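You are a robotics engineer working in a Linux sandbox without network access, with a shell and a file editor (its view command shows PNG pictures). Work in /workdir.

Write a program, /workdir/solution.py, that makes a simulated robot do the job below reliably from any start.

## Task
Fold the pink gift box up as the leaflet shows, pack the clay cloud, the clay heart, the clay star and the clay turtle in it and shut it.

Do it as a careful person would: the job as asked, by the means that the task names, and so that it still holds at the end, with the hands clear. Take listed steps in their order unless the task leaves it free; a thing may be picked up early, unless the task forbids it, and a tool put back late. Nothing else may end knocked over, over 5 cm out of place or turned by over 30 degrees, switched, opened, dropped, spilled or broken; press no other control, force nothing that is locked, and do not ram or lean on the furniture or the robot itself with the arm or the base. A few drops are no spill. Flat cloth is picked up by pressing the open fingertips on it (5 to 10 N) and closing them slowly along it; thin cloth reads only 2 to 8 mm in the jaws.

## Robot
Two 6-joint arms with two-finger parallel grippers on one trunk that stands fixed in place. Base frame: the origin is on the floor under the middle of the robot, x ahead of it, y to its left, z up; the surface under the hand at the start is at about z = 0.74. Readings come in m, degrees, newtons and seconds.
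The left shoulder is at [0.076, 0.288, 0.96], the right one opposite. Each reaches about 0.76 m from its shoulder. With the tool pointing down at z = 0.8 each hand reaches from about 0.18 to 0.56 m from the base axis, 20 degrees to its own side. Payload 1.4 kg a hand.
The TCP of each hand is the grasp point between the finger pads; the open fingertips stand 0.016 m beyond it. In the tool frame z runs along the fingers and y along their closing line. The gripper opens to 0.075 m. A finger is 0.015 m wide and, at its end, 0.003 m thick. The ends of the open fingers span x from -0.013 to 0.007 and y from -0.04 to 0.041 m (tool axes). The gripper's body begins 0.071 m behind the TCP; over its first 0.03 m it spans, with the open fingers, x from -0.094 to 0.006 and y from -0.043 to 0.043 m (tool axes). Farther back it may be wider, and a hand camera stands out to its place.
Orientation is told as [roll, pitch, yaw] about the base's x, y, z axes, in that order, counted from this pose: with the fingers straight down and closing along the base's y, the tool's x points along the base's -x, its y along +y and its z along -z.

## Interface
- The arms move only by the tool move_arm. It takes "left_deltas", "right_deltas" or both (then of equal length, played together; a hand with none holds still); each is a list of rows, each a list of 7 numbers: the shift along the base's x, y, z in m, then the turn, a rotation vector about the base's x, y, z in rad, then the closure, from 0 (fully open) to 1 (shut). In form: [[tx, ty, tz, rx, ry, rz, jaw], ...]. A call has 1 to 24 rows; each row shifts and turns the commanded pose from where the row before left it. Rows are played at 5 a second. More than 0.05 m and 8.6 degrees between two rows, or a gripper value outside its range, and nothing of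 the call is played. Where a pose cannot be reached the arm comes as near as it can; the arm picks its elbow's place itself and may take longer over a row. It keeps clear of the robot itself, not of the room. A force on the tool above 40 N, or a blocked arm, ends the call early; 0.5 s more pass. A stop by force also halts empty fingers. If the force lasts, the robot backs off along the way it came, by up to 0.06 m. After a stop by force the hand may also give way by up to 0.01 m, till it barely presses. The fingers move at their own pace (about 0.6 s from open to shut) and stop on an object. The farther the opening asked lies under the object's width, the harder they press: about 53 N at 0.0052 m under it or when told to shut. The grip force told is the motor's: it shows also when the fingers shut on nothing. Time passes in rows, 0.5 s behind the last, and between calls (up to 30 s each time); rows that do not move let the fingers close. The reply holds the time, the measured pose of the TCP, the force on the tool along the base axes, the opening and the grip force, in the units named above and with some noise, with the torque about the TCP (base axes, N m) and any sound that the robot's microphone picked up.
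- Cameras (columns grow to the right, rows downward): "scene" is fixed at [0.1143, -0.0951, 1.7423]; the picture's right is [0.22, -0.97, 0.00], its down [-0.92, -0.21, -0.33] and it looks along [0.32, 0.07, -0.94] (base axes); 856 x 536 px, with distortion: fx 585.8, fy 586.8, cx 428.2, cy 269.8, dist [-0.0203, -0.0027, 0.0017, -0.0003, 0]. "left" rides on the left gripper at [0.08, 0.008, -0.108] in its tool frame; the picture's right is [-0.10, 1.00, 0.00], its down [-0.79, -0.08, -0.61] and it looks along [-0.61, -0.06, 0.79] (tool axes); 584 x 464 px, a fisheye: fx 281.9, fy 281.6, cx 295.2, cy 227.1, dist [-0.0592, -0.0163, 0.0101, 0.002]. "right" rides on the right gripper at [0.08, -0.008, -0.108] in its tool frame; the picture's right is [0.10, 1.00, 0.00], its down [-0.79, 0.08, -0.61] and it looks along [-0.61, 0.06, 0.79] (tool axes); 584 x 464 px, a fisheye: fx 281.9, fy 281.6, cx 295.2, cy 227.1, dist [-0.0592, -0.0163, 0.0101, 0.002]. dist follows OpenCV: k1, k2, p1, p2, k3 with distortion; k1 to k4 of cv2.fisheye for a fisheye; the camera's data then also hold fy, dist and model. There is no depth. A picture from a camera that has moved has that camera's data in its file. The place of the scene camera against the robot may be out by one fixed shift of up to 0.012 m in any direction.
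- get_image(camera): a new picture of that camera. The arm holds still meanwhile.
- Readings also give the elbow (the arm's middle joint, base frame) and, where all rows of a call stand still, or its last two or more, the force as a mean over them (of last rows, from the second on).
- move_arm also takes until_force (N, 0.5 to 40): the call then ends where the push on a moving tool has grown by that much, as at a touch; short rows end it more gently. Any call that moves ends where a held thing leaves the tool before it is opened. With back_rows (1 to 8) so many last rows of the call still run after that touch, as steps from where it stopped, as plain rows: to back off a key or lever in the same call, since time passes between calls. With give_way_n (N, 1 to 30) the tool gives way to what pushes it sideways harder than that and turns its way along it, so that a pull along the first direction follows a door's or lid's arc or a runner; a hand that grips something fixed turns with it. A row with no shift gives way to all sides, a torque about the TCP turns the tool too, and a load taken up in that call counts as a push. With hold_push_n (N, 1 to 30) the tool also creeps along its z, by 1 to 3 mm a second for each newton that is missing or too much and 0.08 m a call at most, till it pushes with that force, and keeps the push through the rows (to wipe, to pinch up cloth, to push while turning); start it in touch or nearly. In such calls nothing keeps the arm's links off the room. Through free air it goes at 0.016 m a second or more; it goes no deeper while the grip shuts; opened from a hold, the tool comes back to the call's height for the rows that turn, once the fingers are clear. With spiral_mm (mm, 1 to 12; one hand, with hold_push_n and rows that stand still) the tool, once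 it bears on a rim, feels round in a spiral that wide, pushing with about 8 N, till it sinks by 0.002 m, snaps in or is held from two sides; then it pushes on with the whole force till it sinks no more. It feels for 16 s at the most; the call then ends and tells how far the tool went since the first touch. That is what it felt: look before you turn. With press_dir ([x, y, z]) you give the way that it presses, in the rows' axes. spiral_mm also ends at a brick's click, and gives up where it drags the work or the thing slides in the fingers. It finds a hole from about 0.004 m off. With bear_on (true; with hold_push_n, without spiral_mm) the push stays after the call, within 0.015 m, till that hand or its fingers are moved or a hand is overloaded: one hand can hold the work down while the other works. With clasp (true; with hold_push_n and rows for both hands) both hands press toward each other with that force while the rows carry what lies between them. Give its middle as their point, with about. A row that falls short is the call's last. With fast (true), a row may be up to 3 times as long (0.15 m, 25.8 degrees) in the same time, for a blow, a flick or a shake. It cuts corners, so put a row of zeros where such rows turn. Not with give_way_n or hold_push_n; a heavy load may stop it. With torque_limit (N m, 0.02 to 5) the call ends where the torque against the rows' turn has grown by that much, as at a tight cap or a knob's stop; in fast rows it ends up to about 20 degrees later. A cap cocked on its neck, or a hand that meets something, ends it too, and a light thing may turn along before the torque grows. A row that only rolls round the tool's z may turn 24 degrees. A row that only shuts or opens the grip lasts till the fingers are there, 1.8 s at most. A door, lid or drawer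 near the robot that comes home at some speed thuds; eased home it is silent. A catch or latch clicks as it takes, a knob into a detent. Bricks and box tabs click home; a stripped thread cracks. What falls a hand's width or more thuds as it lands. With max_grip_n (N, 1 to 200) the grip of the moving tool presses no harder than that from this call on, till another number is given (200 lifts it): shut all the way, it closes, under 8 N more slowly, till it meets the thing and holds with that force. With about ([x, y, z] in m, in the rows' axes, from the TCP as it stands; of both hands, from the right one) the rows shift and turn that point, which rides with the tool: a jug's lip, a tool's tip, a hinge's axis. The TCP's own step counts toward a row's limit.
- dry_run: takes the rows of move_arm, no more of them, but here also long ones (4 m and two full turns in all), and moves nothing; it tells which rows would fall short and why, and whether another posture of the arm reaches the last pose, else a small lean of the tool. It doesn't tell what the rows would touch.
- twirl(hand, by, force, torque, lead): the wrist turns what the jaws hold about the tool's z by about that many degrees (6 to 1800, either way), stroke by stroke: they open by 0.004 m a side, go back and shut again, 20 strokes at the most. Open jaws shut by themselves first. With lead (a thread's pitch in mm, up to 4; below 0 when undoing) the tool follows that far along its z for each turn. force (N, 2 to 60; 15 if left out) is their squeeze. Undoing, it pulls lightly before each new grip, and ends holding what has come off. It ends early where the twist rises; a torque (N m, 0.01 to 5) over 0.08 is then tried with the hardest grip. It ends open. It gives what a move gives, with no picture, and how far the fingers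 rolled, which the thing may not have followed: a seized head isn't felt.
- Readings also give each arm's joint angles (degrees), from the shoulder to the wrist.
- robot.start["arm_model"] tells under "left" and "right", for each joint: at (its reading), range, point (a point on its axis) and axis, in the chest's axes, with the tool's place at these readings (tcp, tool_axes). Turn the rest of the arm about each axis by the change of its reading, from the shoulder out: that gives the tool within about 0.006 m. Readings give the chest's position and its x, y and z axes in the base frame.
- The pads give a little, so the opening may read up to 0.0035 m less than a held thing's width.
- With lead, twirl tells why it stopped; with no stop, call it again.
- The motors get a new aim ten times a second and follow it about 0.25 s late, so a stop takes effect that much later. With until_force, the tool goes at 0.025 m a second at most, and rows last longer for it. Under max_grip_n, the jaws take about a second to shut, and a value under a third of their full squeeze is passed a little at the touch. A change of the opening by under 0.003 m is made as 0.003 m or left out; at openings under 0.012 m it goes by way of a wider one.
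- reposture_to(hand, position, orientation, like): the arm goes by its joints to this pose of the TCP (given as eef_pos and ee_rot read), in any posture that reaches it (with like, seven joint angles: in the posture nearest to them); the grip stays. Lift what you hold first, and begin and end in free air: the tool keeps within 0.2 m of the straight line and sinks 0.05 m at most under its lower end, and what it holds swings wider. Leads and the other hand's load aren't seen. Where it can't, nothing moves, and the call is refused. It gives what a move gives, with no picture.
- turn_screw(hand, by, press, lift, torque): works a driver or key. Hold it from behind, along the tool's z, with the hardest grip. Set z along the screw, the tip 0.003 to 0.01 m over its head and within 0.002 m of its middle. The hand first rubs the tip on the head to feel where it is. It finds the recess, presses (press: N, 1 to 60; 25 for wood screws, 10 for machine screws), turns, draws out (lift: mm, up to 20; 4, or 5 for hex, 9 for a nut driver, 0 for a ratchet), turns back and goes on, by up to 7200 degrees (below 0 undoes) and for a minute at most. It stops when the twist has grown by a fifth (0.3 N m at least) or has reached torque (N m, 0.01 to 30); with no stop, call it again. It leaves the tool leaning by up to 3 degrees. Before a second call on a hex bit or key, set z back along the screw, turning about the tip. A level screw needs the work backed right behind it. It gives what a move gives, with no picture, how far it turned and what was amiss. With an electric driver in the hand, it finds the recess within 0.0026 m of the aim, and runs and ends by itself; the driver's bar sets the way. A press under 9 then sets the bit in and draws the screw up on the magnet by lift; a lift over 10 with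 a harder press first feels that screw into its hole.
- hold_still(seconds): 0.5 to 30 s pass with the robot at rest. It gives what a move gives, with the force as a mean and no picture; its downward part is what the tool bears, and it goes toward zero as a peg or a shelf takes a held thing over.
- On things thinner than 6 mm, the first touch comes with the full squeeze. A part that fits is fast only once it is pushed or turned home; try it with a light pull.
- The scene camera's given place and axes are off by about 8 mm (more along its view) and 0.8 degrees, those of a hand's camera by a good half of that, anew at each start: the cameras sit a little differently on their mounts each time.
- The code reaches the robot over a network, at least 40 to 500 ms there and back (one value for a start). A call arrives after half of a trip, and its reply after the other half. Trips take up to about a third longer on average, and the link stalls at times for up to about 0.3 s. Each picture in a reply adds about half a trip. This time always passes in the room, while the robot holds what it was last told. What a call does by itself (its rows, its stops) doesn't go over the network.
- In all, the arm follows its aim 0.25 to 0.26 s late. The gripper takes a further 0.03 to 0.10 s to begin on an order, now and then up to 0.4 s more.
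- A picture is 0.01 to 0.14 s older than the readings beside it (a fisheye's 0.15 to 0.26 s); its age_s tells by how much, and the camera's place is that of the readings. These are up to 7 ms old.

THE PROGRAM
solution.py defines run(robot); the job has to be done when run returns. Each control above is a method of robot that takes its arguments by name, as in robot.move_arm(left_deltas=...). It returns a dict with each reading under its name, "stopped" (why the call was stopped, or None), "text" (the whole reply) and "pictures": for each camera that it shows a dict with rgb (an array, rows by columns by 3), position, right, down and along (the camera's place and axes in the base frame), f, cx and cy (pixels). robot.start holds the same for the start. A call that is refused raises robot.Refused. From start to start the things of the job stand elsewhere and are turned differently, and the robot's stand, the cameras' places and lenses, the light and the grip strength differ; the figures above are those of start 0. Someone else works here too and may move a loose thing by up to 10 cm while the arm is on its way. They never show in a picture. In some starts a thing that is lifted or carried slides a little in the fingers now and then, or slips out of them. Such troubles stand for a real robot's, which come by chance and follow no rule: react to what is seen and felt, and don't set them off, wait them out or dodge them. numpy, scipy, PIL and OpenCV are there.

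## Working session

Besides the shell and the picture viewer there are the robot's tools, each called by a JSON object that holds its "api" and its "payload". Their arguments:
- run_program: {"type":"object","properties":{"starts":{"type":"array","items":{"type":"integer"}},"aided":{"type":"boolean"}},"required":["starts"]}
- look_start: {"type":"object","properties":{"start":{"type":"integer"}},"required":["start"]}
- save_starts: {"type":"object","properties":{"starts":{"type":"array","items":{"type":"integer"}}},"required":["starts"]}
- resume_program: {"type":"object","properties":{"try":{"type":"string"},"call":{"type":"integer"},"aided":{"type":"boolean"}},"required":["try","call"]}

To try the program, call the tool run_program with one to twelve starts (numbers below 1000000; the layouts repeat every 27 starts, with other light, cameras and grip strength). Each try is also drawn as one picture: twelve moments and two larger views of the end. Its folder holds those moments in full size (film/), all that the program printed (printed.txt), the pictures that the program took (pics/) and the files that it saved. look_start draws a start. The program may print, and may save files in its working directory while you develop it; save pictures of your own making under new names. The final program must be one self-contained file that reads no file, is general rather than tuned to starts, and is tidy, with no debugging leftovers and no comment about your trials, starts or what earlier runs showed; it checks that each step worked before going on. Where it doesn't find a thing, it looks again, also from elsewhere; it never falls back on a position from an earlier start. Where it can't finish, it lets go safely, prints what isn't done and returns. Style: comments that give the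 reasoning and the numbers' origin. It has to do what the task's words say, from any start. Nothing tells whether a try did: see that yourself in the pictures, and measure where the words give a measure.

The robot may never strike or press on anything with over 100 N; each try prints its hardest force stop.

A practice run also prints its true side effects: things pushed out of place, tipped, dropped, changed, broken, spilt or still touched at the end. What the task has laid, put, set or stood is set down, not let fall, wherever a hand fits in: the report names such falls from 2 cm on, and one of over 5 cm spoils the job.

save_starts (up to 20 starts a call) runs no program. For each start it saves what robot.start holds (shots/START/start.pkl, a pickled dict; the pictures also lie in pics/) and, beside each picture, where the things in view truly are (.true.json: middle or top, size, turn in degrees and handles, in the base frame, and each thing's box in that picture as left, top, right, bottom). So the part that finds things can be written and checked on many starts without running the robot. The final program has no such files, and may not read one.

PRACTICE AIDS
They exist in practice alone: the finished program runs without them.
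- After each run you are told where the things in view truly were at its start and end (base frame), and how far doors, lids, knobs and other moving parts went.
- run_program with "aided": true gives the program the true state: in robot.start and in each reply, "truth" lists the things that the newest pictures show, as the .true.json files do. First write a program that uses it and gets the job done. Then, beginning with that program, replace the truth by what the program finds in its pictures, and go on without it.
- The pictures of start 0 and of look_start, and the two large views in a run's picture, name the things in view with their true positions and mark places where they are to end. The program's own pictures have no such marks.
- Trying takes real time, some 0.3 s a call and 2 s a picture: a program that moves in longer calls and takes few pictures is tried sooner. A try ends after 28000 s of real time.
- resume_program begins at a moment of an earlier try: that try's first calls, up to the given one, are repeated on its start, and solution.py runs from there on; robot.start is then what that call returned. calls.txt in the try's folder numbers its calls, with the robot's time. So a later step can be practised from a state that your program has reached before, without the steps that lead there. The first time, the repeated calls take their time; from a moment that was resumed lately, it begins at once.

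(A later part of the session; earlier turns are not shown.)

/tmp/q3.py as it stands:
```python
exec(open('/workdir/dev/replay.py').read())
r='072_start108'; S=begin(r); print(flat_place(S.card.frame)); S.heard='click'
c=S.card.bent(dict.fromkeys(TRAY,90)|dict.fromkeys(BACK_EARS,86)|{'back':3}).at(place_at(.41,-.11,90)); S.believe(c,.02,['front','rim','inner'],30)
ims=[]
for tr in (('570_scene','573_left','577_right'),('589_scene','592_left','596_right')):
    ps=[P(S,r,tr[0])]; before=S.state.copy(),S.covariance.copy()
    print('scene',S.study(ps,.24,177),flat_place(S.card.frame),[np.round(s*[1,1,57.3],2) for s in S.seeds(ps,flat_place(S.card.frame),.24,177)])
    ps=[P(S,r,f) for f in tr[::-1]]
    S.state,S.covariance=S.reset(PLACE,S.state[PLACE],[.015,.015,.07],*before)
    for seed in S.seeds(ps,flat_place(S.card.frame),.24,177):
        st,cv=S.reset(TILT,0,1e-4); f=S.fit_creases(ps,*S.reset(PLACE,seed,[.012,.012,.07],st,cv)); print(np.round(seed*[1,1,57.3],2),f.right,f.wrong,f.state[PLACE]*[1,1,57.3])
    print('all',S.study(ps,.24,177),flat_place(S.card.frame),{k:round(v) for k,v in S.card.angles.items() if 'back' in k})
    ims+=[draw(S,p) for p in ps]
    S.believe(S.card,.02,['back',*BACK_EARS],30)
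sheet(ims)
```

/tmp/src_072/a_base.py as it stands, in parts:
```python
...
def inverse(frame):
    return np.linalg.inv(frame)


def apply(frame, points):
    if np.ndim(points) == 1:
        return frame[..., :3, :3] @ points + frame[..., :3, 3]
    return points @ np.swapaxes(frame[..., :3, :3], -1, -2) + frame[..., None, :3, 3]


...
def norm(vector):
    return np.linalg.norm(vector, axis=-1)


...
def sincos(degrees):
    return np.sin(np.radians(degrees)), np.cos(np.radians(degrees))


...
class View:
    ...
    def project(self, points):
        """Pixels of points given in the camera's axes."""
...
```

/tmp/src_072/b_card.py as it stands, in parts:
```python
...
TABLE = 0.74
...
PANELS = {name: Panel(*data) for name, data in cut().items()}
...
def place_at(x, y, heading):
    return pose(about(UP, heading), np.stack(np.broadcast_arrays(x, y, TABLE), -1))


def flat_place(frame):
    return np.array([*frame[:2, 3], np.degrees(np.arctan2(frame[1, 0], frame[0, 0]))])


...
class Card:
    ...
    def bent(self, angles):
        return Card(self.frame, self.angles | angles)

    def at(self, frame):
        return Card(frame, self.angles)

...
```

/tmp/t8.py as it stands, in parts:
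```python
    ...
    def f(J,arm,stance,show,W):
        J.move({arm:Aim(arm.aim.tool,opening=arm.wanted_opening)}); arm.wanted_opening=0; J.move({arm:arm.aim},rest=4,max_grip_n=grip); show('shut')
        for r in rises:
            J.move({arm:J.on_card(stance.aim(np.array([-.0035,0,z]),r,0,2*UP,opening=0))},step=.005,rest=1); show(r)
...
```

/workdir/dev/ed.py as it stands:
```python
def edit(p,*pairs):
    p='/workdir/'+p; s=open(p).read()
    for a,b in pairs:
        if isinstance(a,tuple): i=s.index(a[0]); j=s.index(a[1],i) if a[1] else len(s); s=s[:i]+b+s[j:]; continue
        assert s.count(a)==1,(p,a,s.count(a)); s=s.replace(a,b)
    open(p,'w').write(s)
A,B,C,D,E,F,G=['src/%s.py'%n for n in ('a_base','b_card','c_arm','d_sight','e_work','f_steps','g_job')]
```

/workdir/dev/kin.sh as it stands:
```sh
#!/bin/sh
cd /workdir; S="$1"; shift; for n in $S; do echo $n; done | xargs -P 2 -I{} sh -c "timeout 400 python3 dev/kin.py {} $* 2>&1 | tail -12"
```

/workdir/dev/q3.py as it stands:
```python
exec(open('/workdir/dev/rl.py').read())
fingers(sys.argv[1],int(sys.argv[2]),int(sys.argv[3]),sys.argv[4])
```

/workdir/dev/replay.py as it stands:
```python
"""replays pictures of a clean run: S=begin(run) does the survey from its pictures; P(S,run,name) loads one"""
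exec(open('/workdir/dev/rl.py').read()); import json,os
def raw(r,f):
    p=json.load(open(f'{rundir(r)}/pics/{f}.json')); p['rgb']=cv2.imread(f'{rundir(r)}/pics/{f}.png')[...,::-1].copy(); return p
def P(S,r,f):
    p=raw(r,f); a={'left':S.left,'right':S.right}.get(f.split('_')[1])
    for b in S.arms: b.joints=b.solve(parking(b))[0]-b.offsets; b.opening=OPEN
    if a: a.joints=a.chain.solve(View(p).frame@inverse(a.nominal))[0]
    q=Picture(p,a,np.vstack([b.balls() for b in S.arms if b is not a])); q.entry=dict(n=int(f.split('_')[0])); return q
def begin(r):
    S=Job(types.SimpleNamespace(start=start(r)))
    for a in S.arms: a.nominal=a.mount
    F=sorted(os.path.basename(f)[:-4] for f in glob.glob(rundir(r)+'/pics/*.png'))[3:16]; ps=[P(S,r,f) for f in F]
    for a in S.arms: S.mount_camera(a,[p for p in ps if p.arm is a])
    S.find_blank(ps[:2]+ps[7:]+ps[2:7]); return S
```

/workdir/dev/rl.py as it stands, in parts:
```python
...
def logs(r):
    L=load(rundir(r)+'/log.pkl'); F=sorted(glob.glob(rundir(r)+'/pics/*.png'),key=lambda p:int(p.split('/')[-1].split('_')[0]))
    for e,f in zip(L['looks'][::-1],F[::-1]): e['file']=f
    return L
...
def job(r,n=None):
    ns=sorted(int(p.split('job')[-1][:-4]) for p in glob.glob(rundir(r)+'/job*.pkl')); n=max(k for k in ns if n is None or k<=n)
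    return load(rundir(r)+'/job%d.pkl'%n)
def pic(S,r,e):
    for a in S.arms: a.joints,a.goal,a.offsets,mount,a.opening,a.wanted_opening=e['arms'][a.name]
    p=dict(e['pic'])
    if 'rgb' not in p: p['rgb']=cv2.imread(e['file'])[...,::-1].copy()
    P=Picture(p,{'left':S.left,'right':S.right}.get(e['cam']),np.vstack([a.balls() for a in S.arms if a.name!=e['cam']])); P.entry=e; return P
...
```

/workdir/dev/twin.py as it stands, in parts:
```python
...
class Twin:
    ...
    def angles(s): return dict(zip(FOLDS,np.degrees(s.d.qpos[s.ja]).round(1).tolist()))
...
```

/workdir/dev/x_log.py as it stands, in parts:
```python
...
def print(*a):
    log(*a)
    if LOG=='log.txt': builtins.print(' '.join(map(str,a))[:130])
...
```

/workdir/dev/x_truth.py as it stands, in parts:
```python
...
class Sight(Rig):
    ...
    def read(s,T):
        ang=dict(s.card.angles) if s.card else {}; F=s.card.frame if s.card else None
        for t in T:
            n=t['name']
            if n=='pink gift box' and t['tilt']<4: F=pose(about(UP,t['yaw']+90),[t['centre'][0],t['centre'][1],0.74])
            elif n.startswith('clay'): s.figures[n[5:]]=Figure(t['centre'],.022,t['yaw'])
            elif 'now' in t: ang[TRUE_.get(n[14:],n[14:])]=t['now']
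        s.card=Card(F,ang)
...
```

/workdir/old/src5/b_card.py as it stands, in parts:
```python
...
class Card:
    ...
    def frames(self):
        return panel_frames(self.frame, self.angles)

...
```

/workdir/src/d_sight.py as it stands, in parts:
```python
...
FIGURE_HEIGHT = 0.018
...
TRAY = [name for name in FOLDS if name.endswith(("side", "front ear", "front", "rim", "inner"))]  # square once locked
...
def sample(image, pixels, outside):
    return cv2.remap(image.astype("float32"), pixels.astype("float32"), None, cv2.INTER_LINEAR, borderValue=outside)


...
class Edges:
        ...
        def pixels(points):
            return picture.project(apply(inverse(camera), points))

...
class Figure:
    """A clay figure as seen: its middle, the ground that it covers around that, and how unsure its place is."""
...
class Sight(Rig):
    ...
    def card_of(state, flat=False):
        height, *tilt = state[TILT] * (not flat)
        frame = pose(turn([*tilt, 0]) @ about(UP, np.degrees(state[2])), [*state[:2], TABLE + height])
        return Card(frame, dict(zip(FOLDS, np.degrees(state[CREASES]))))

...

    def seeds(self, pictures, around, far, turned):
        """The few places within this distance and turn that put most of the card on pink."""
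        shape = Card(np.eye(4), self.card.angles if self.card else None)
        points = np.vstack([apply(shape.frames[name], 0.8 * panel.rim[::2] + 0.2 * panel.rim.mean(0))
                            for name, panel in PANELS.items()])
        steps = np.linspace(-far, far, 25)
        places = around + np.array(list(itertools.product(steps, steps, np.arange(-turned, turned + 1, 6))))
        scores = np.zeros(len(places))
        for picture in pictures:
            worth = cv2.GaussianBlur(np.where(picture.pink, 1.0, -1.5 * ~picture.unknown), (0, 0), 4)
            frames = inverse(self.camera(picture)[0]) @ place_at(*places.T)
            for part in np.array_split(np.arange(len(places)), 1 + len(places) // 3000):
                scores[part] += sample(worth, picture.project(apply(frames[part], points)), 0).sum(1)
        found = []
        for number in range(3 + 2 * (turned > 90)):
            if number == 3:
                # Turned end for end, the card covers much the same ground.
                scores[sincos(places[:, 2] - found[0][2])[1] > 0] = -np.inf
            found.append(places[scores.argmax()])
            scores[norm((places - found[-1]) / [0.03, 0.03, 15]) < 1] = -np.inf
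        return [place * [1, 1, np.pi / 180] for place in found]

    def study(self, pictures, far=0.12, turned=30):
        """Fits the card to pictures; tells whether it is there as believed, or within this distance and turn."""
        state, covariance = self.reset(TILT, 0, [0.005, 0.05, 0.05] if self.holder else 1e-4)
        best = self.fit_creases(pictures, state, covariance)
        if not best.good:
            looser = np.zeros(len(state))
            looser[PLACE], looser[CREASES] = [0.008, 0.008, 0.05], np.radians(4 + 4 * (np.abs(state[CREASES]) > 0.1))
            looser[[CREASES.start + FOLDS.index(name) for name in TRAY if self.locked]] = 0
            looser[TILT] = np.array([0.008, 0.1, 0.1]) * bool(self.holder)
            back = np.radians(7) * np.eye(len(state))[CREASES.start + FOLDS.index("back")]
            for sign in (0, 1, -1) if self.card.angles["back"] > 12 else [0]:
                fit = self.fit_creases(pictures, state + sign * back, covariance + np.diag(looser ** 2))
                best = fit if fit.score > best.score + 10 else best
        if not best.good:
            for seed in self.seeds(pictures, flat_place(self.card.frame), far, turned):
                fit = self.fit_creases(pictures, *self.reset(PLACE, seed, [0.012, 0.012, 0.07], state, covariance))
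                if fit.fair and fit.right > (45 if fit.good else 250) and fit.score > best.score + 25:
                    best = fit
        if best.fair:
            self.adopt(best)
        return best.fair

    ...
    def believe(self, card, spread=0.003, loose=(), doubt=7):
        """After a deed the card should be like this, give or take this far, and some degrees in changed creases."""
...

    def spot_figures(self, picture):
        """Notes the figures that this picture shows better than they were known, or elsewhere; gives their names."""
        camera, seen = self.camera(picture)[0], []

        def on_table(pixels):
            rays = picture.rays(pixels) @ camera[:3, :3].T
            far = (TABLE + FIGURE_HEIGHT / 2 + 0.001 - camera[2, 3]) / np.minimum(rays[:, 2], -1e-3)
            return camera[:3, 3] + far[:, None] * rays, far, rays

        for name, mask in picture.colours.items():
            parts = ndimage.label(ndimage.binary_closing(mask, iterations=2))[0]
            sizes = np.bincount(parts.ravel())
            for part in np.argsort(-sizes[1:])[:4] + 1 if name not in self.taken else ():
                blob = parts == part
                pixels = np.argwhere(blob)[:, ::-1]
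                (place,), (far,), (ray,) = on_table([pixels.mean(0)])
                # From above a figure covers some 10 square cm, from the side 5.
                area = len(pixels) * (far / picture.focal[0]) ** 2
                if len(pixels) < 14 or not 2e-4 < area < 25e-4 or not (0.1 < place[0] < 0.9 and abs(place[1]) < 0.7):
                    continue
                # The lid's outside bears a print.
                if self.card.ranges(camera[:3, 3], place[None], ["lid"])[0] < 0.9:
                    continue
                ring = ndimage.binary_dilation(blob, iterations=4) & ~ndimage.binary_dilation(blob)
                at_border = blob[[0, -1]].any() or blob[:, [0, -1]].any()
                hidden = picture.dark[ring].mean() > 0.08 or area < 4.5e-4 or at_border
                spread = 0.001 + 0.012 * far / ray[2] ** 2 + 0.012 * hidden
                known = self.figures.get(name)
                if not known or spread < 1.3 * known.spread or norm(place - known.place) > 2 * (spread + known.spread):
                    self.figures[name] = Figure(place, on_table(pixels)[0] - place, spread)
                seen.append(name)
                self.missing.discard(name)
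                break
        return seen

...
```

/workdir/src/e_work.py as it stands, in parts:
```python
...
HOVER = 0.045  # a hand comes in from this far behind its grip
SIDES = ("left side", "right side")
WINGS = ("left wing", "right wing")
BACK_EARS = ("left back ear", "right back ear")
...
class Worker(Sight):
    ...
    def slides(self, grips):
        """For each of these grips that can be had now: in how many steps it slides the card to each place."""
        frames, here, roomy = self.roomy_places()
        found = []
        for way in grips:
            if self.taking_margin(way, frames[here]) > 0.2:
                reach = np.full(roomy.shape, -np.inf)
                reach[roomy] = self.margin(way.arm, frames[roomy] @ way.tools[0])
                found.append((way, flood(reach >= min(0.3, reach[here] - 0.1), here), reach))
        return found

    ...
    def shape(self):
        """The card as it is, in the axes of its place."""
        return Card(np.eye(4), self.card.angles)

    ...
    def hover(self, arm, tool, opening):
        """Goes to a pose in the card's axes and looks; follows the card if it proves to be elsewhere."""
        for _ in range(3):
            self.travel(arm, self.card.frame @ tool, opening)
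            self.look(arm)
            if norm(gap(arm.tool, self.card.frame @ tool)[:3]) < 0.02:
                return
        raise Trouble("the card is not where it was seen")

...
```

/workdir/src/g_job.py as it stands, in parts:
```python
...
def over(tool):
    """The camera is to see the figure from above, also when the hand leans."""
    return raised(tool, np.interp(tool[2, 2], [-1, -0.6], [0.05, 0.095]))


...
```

View /workdir/pics/a.jpg

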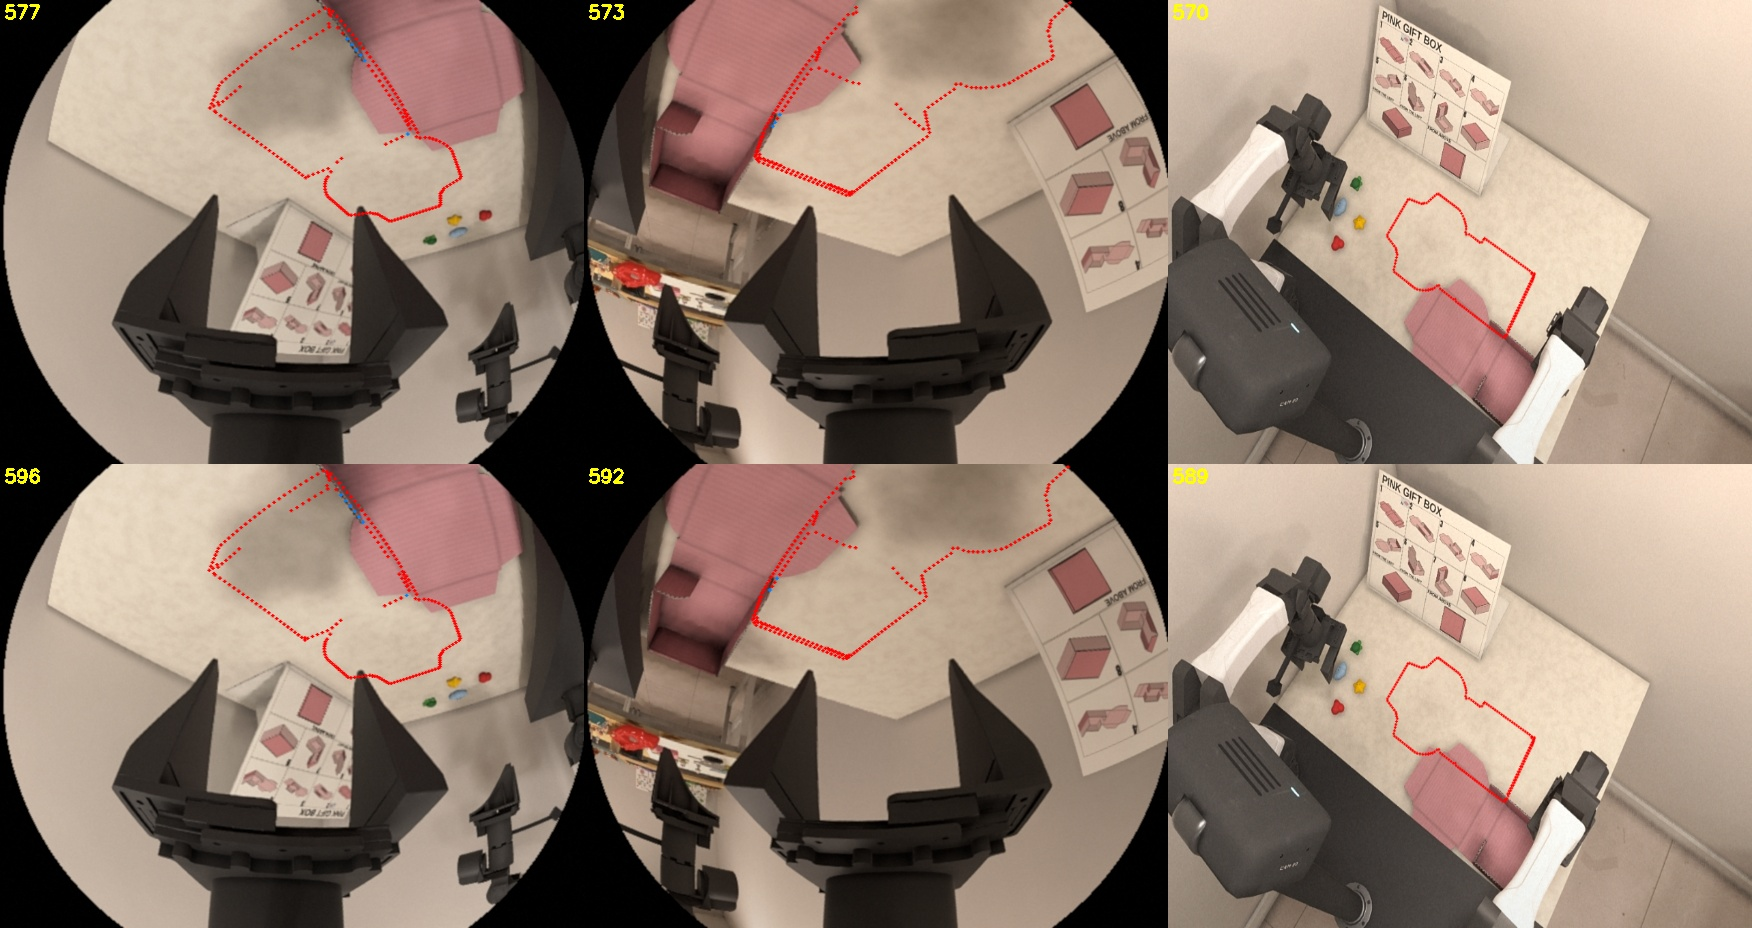

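```bash
cd /workdir; cat > /tmp/e1.py <<'X'
exec(open('/workdir/dev/ed.py').read())
edit(D,("""        for number in range(3 + 2 * (turned > 90)):
            if number == 3:
                # Turned end for end, the card covers much the same ground.
                scores[sincos(places[:, 2] - found[0][2])[1] > 0] = -np.inf
""","""        for _ in range(3):
"""),
("""        scores = np.zeros(len(places))
        for picture in pictures:
""","""        scores, low, high = np.zeros(len(places)), points[:, :2].min(0) - 0.025, points[:, :2].max(0) + 0.025
        for picture in pictures:
"""),
("""                scores[part] += sample(worth, picture.project(apply(frames[part], points)), 0).sum(1)
""","""                scores[part] += sample(worth, picture.project(apply(frames[part], points)), 0).mean(1)
            if turned > 90:
                # A card that is partly hidden fits on pink in many ways, but only one leaves no pink over.
                pink = np.argwhere(picture.pink)[::1 + picture.pink.sum() // 60, ::-1]
                spots = apply(inverse(place_at(*places.T)), self.on_table(picture, pink)[0])[..., :2]
                scores += ((spots > low) & (spots < high)).all(-1).sum(1) / 30
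"""),
(("    def spot_figures(self, picture):","        for name, mask in picture.colours"),'''    def on_table(self, picture, pixels):
        """Where these pixels lie at half a figure's height, how far away, and their rays."""
        camera = self.camera(picture)[0]
        rays = picture.rays(pixels) @ camera[:3, :3].T
        far = (TABLE + FIGURE_HEIGHT / 2 + 0.001 - camera[2, 3]) / np.minimum(rays[:, 2], -1e-3)
        return camera[:3, 3] + far[:, None] * rays, far, rays

    def spot_figures(self, picture):
        """Notes the figures that this picture shows better than they were known, or elsewhere; gives their names."""
        camera, seen = self.camera(picture)[0], []
'''),
("= on_table([pixels.mean(0)])","= self.on_table(picture, [pixels.mean(0)])"),
("Figure(place, on_table(pixels)[0]","Figure(place, self.on_table(picture, pixels)[0]"),
("""            if turned > 90:
""","""            if turned > 90 and picture.pink.any():
"""))
X
python3 /tmp/e1.py; sed -i "s/for tr in (('570_scene','573_left','577_right'),('589_scene','592_left','596_right')):/for tr in (('570_scene','573_left','577_right'),('589_scene','592_left','596_right')):/; /for seed in S.seeds/,+1d" /tmp/q3.py; time python3 /tmp/q3.py;  awk 'length>120{print FILENAME": "FNR}' src/*.py
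```

```text
[ 0.34 -0.08  1.61]
scene False [ 0.41 -0.11 90.  ] [array([  0.25,  -0.07, -63.  ]), array([  0.27,  -0.07, 243.02]), array([  0.25,  -0.07, -81.01])]
all False [ 0.41 -0.11 90.  ] {'back': 3, 'left back ear': 86, 'right back ear': 86}
scene False [ 0.41 -0.11 90.  ] [array([  0.27,  -0.07, 237.02]), array([  0.25,  -0.07, -69.01]), array([  0.25,  -0.17, 105.01])]
all False [ 0.41 -0.11 90.  ] {'back': 3, 'left back ear': 86, 'right back ear': 86}
real	1m44.822s
user	1m43.762s
sys	0m2.176s
```

View /workdir/pics/a.jpg

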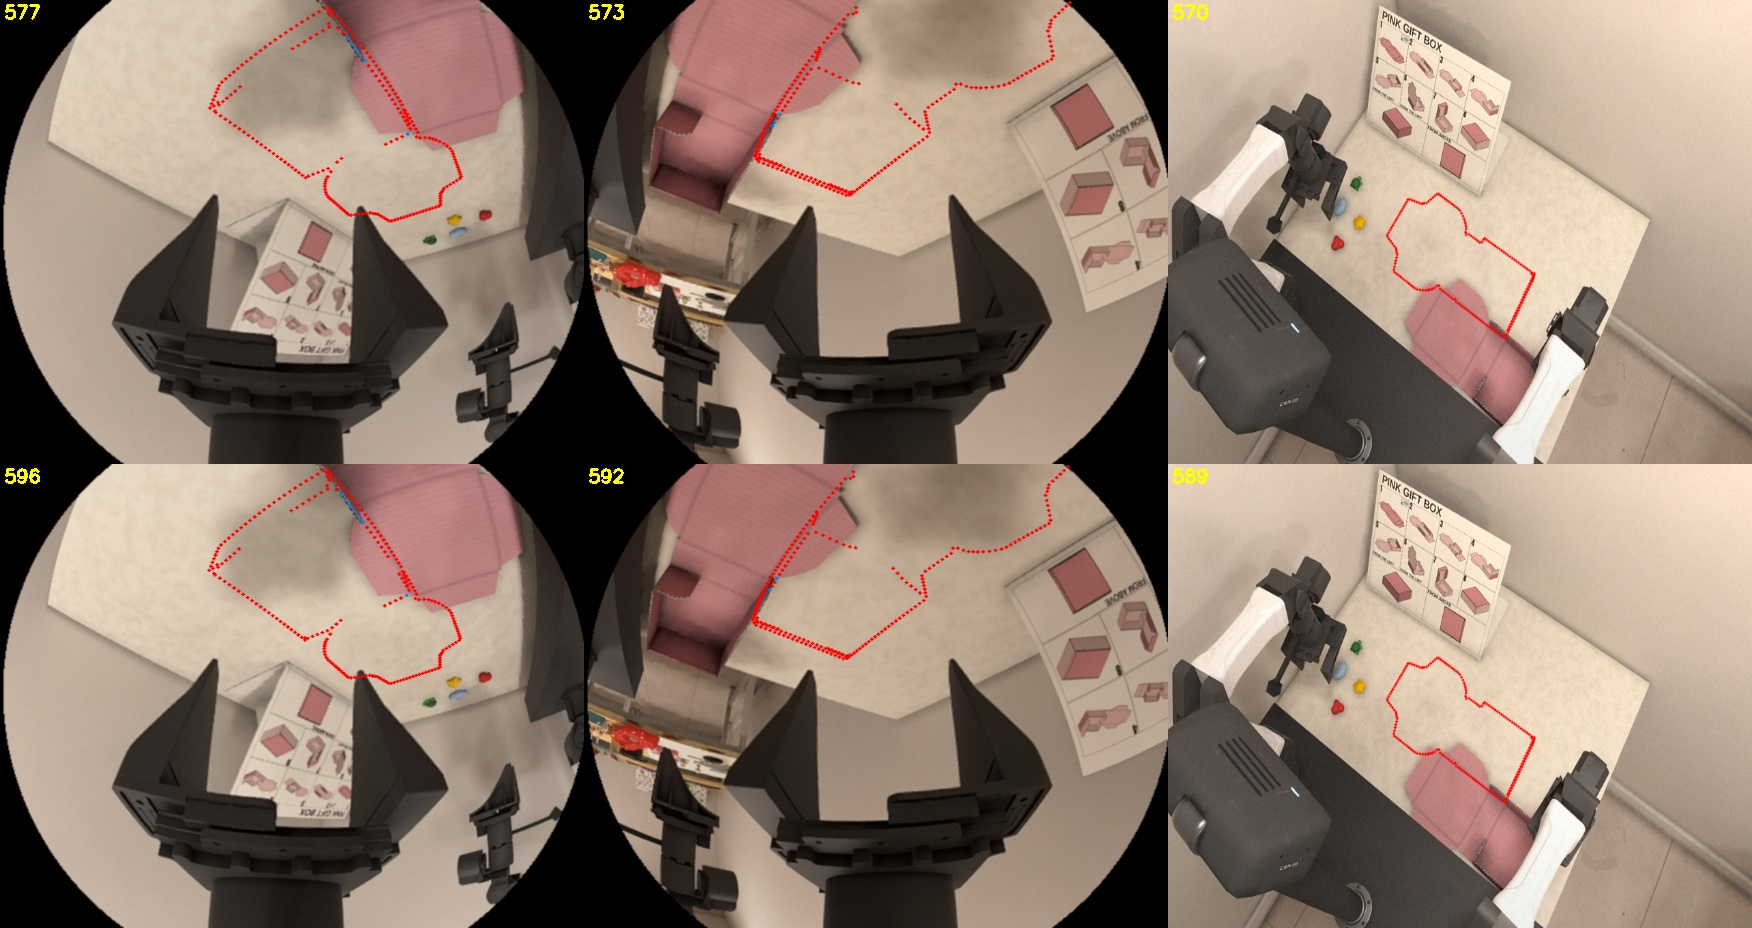

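```bash
cd /workdir; cat > /tmp/e1.py <<'X'
exec(open('/workdir/dev/ed.py').read())
edit(D,(("        scores, low, high =","        found = []\n        for _ in range(3)"),'''        scores, ground = np.zeros(len(places)), np.zeros((200, 200), "uint8")
        for name, panel in PANELS.items():
            corners = apply(shape.frames[name], panel.rim)[:, :2] / 0.004 + 100
            cv2.fillConvexPoly(ground, cv2.convexHull(corners.astype("int32")), 1)
        for picture in pictures:
            worth = cv2.GaussianBlur(np.where(picture.pink, 1.0, -1.5 * ~picture.unknown), (0, 0), 4)
            pink = self.on_table(picture, np.argwhere(picture.pink)[::1 + picture.pink.sum() // 100, ::-1])[0]
            for part in np.array_split(np.arange(len(places)), 1 + len(places) // 3000):
                frames = place_at(*places[part].T)
                hits = sample(worth, picture.project(apply(inverse(self.camera(picture)[0]) @ frames, points)), 0)
                if turned > 90 and len(pink):
                    # A card that is partly hidden fits on pink in many ways, but only one leaves no pink over.
                    scores[part] += sample(ground, apply(inverse(frames), pink)[..., :2] / 0.004 + 100, 0).mean(1)
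                    hits = np.minimum(hits, 0.1)
                scores[part] += hits.mean(1)
'''))
X
python3 /tmp/e1.py; cat > /tmp/q4.py <<'E'
exec(open('/workdir/dev/replay.py').read())
r='072_start108'; S=begin(r); print(flat_place(S.card.frame)); S.heard='click'
c=S.card.bent(dict.fromkeys(TRAY,90)|dict.fromkeys(BACK_EARS,86)|{'back':3}).at(place_at(.41,-.11,90)); S.believe(c,.02,['front','rim','inner'],30)
for tr in (('570_scene',),('570_scene','573_left','577_right')):
    ps=[P(S,r,f) for f in tr[::-1]]; t=time.time()
    print([np.round(s*[1,1,57.3],2) for s in S.seeds(ps,flat_place(S.card.frame),.24,177)],time.time()-t)
E
python3 /tmp/q4.py
```

```text
[ 0.35 -0.08  1.63]
[array([ 0.27, -0.23, 99.01]), array([  0.29,  -0.21, 111.01]), array([ 0.25, -0.23, 87.01])] 0.8287274837493896
[array([ 0.25, -0.25, 87.01]), array([ 0.23, -0.27, 81.01]), array([ 0.23, -0.23, 81.01])] 2.282872438430786
```

```bash
cd /workdir; sed -i 's/if turned > 90 and len(pink):/if self.card and turned > 90 and len(pink):/' src/d_sight.py; time python3 /tmp/q3.py;  awk 'length>120{print FILENAME": "FNR}' src/*.py
```

```text
[ 0.34 -0.08  1.61]
scene False [ 0.41 -0.11 90.  ] [array([ 0.27, -0.23, 99.01]), array([  0.29,  -0.21, 111.01]), array([ 0.25, -0.23, 87.01])]
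all True [ 0.25 -0.27 86.  ] {'back': 2, 'left back ear': 95, 'right back ear': -3}
scene True [ 0.25 -0.27 86.32] [array([  0.27,  -0.23, 101.33]), array([ 0.25, -0.23, 83.33]), array([  0.27,  -0.21, 113.33])]
all True [ 0.25 -0.27 86.  ] {'back': 2, 'left back ear': 96, 'right back ear': -2}
real	1m32.504s
user	1m32.126s
sys	0m1.344s
```

View /workdir/pics/a.jpg

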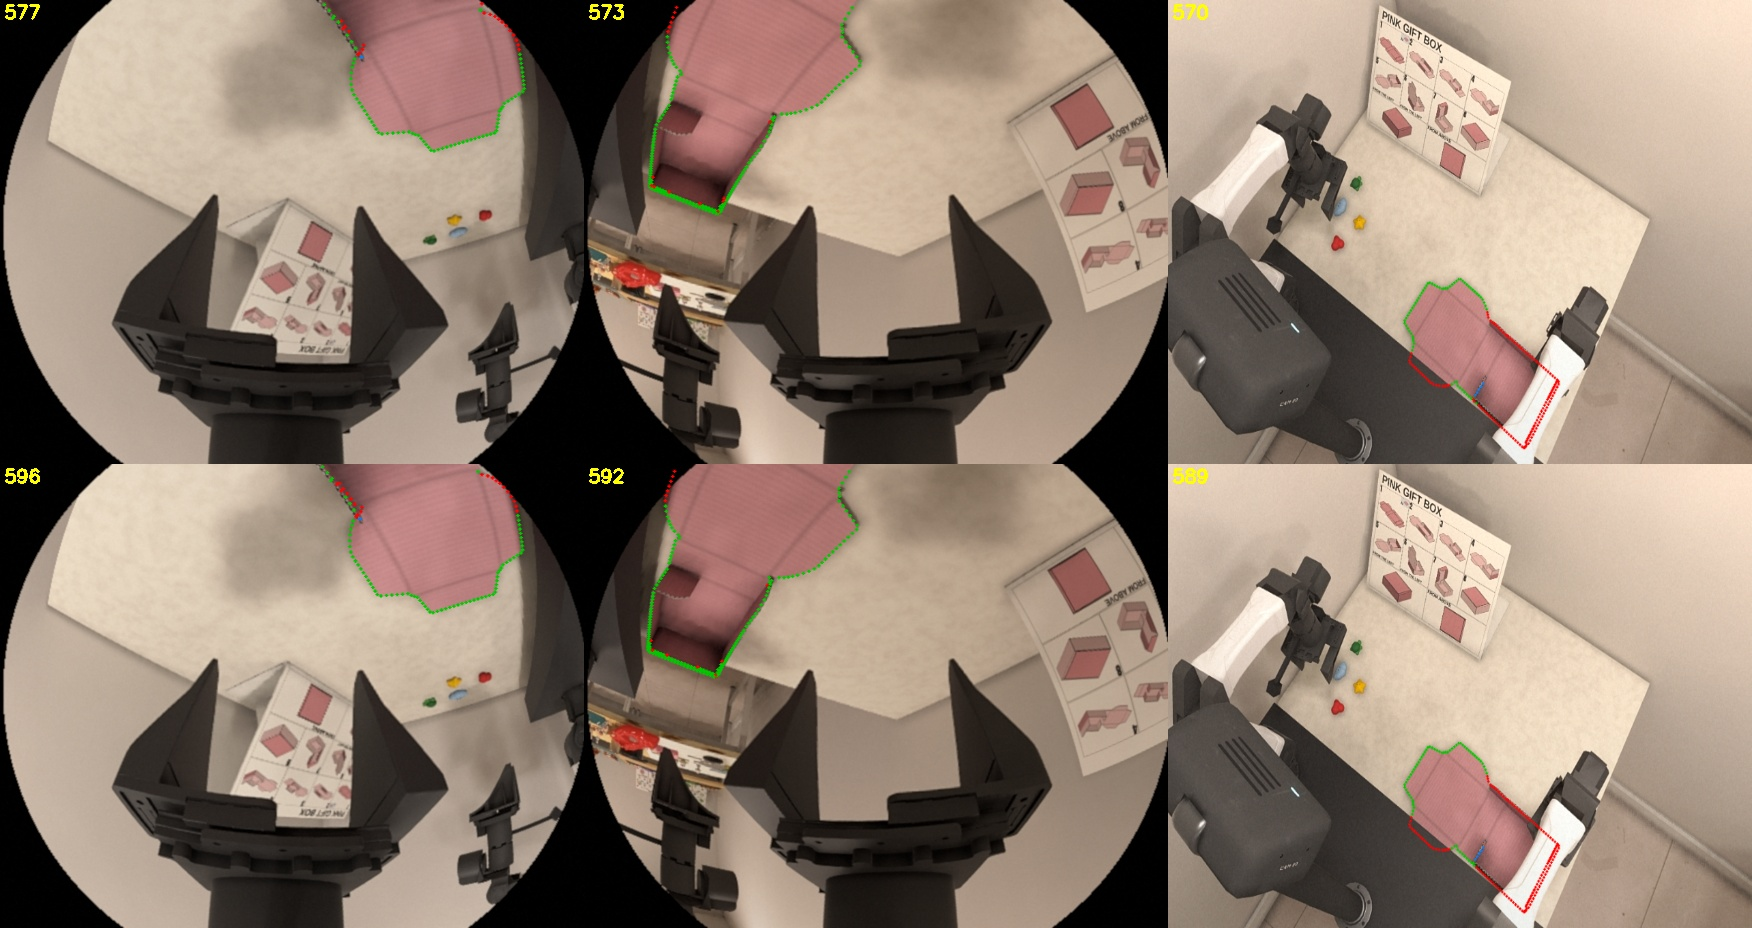

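```bash
cd /workdir; cat > /tmp/q5.py <<'E'
exec(open('/workdir/dev/rl.py').read()); import textwrap,re
src=open('/tmp/src_072/d_sight.py').read(); old={}; exec(textwrap.dedent(src[src.index('    def seeds'):src.index('    def study')]),globals(),old); old=old['seeds']
rng=np.random.default_rng(0); tot=np.zeros((2,3),int)
for d in sorted(glob.glob('/workdir/runs/069_start*')+glob.glob('/workdir/runs/070_start*')):
    r=d.split('/')[-1]; L=logs(r); by={e['n']:e for e in L['looks']}; es=[e for e in L['looks'] if len(e.get('with',()))==3 and 'place' in e['truth']]
    for e in es[:1]+es[-1:]*(len(es)>1):
        S=job(r,e['n']); S.state=e['post'].copy(); S.card=S.card_of(S.state,True); ps=[pic(S,r,by[n]) for n in e['with']]; T=e['truth']['place']; ar=T+rng.uniform(-1,1,3)*[.1,.1,40]
        for k,some in enumerate((ps[-1:],ps)):
            ok=[any(norm(s[:2]-T[:2])<.03 and abs((np.degrees(s[2])-T[2]+180)%360-180)<10 for s in f(S,some,ar,.24,177)) for f in (old,Sight.seeds)]
            tot[k]+=[1,*ok]
            if not all(ok): print(r,e['n'],k,ok,{k:round(v) for k,v in S.card.angles.items() if k in('left side','front','back')})
print(tot)
E
timeout 550 python3 /tmp/q5.py
```

```text
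069_start105 658 0 [False, True] {'front': 90, 'back': 29, 'left side': 90}
069_start105 658 1 [False, True] {'front': 90, 'back': 29, 'left side': 90}
069_start123 614 0 [False, True] {'front': 90, 'back': 97, 'left side': 90}
069_start85 139 0 [False, True] {'front': 0, 'back': 0, 'left side': 20}
070_start85 89 0 [False, True] {'front': 0, 'back': 0, 'left side': 0}
[[42 38 42]
 [42 41 42]]
```

```bash
cd /workdir; dev/kin.sh "3 14 0 8" | cut -c1-420
```

```text
14 ok 133s robot 1161s puheas puclas <s r0.57 l32 ro-0 b22> pustas pustas <t r0.72 l64 ro-44 b22> <t r0.58 l32 ro-0 b22> putuas putuas rafisi:1.00 rarisi:0.86 fo4ea:0.57 fo3ea:0.39 fo2ea:0.54 fo1ea:0.24 rafr:0.44 rofrov:0.77 raba:0.71 belewi:0.62 beriwi:0.42 befl:0.75 pacl:0.89 pahe past patu shli:0.69
3 ok 135s robot 1263s <t r0.29 l40 ro29 b22> putuas pustas <hH r0.53 l38 ro-0 b22> puheas puheas rafisi:1.35 rafisi:0.93 ralesi:0.84 fo4ea:0.61 fo3ea:0.52 fo2ea:0.42 fo1ea:0.44 rafr:0.47 rofrov:0.78 raba:0.63 belewi:0.28 beriwi:0.33 befl:0.77 past:0.87 pahe:0.77 patu <c r0.60 l36 ro-0 b22> pacl shli:0.29
0 ok 145s robot 1143s puclas puheas pustas pustas <t r0.61 l40 ro-0 b22> putuas putuas rafisi:1.63 rafisi:0.94 ralesi:0.73 fo4ea:0.67 fo3ea:0.64 fo2ea:0.25 fo1ea:0.38 rafr:0.49 rofrov:0.36 raba:0.76 belewi:0.38 beriwi:0.47 befl:0.83 patu:0.89 pahe pacl past shli:0.77
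8 ok 152s robot 1075s puclas <s r0.55 l28 ro-0 b22> pustas pustas <t r0.72 l64 ro-44 b22> putuas putuas rafisi:1.00 rarisi:0.83 fo4ea:0.57 fo3ea:0.38 fo2ea:0.52 fo1ea:0.43 rafr:0.50 rofrov:0.80 raba:0.79 belewi:0.63 beriwi:0.40 befl:0.85 pahe:0.86 pacl past patu shli:0.68
```

```bash
cd /workdir && ls; wc -l src/*.py; cat dev/build.sh; ls runs | tail -20
```

```text
MUJOCO_LOG.TXT
__pycache__
dev
old
pics
runs
shots
solution.py
src
start0
   196 src/a_base.py
   149 src/b_card.py
   323 src/c_arm.py
   509 src/d_sight.py
   511 src/e_work.py
   594 src/f_steps.py
   438 src/g_job.py
  2720 total
#!/bin/sh
# build.sh [python line with dev settings]   |   build.sh final
cd /workdir; cat src/[a-g]_*.py > solution.py
[ "$1" = final ] || { echo "$1" >> solution.py; cat dev/x_log.py >> solution.py; }
python3 -m py_compile solution.py
072_start103
072_start104
072_start107
072_start108
072_start109
072_start110
072_start113
072_start114
072_start115
072_start116
072_start118
072_start120
073_start12
073_start17
073_start2
073_start21
074_start12
074_start17
074_start2
074_start21
```

```bash
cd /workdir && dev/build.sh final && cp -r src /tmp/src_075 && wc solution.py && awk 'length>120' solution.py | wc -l
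```

```text
  2720  18459 150582 solution.py
0
```

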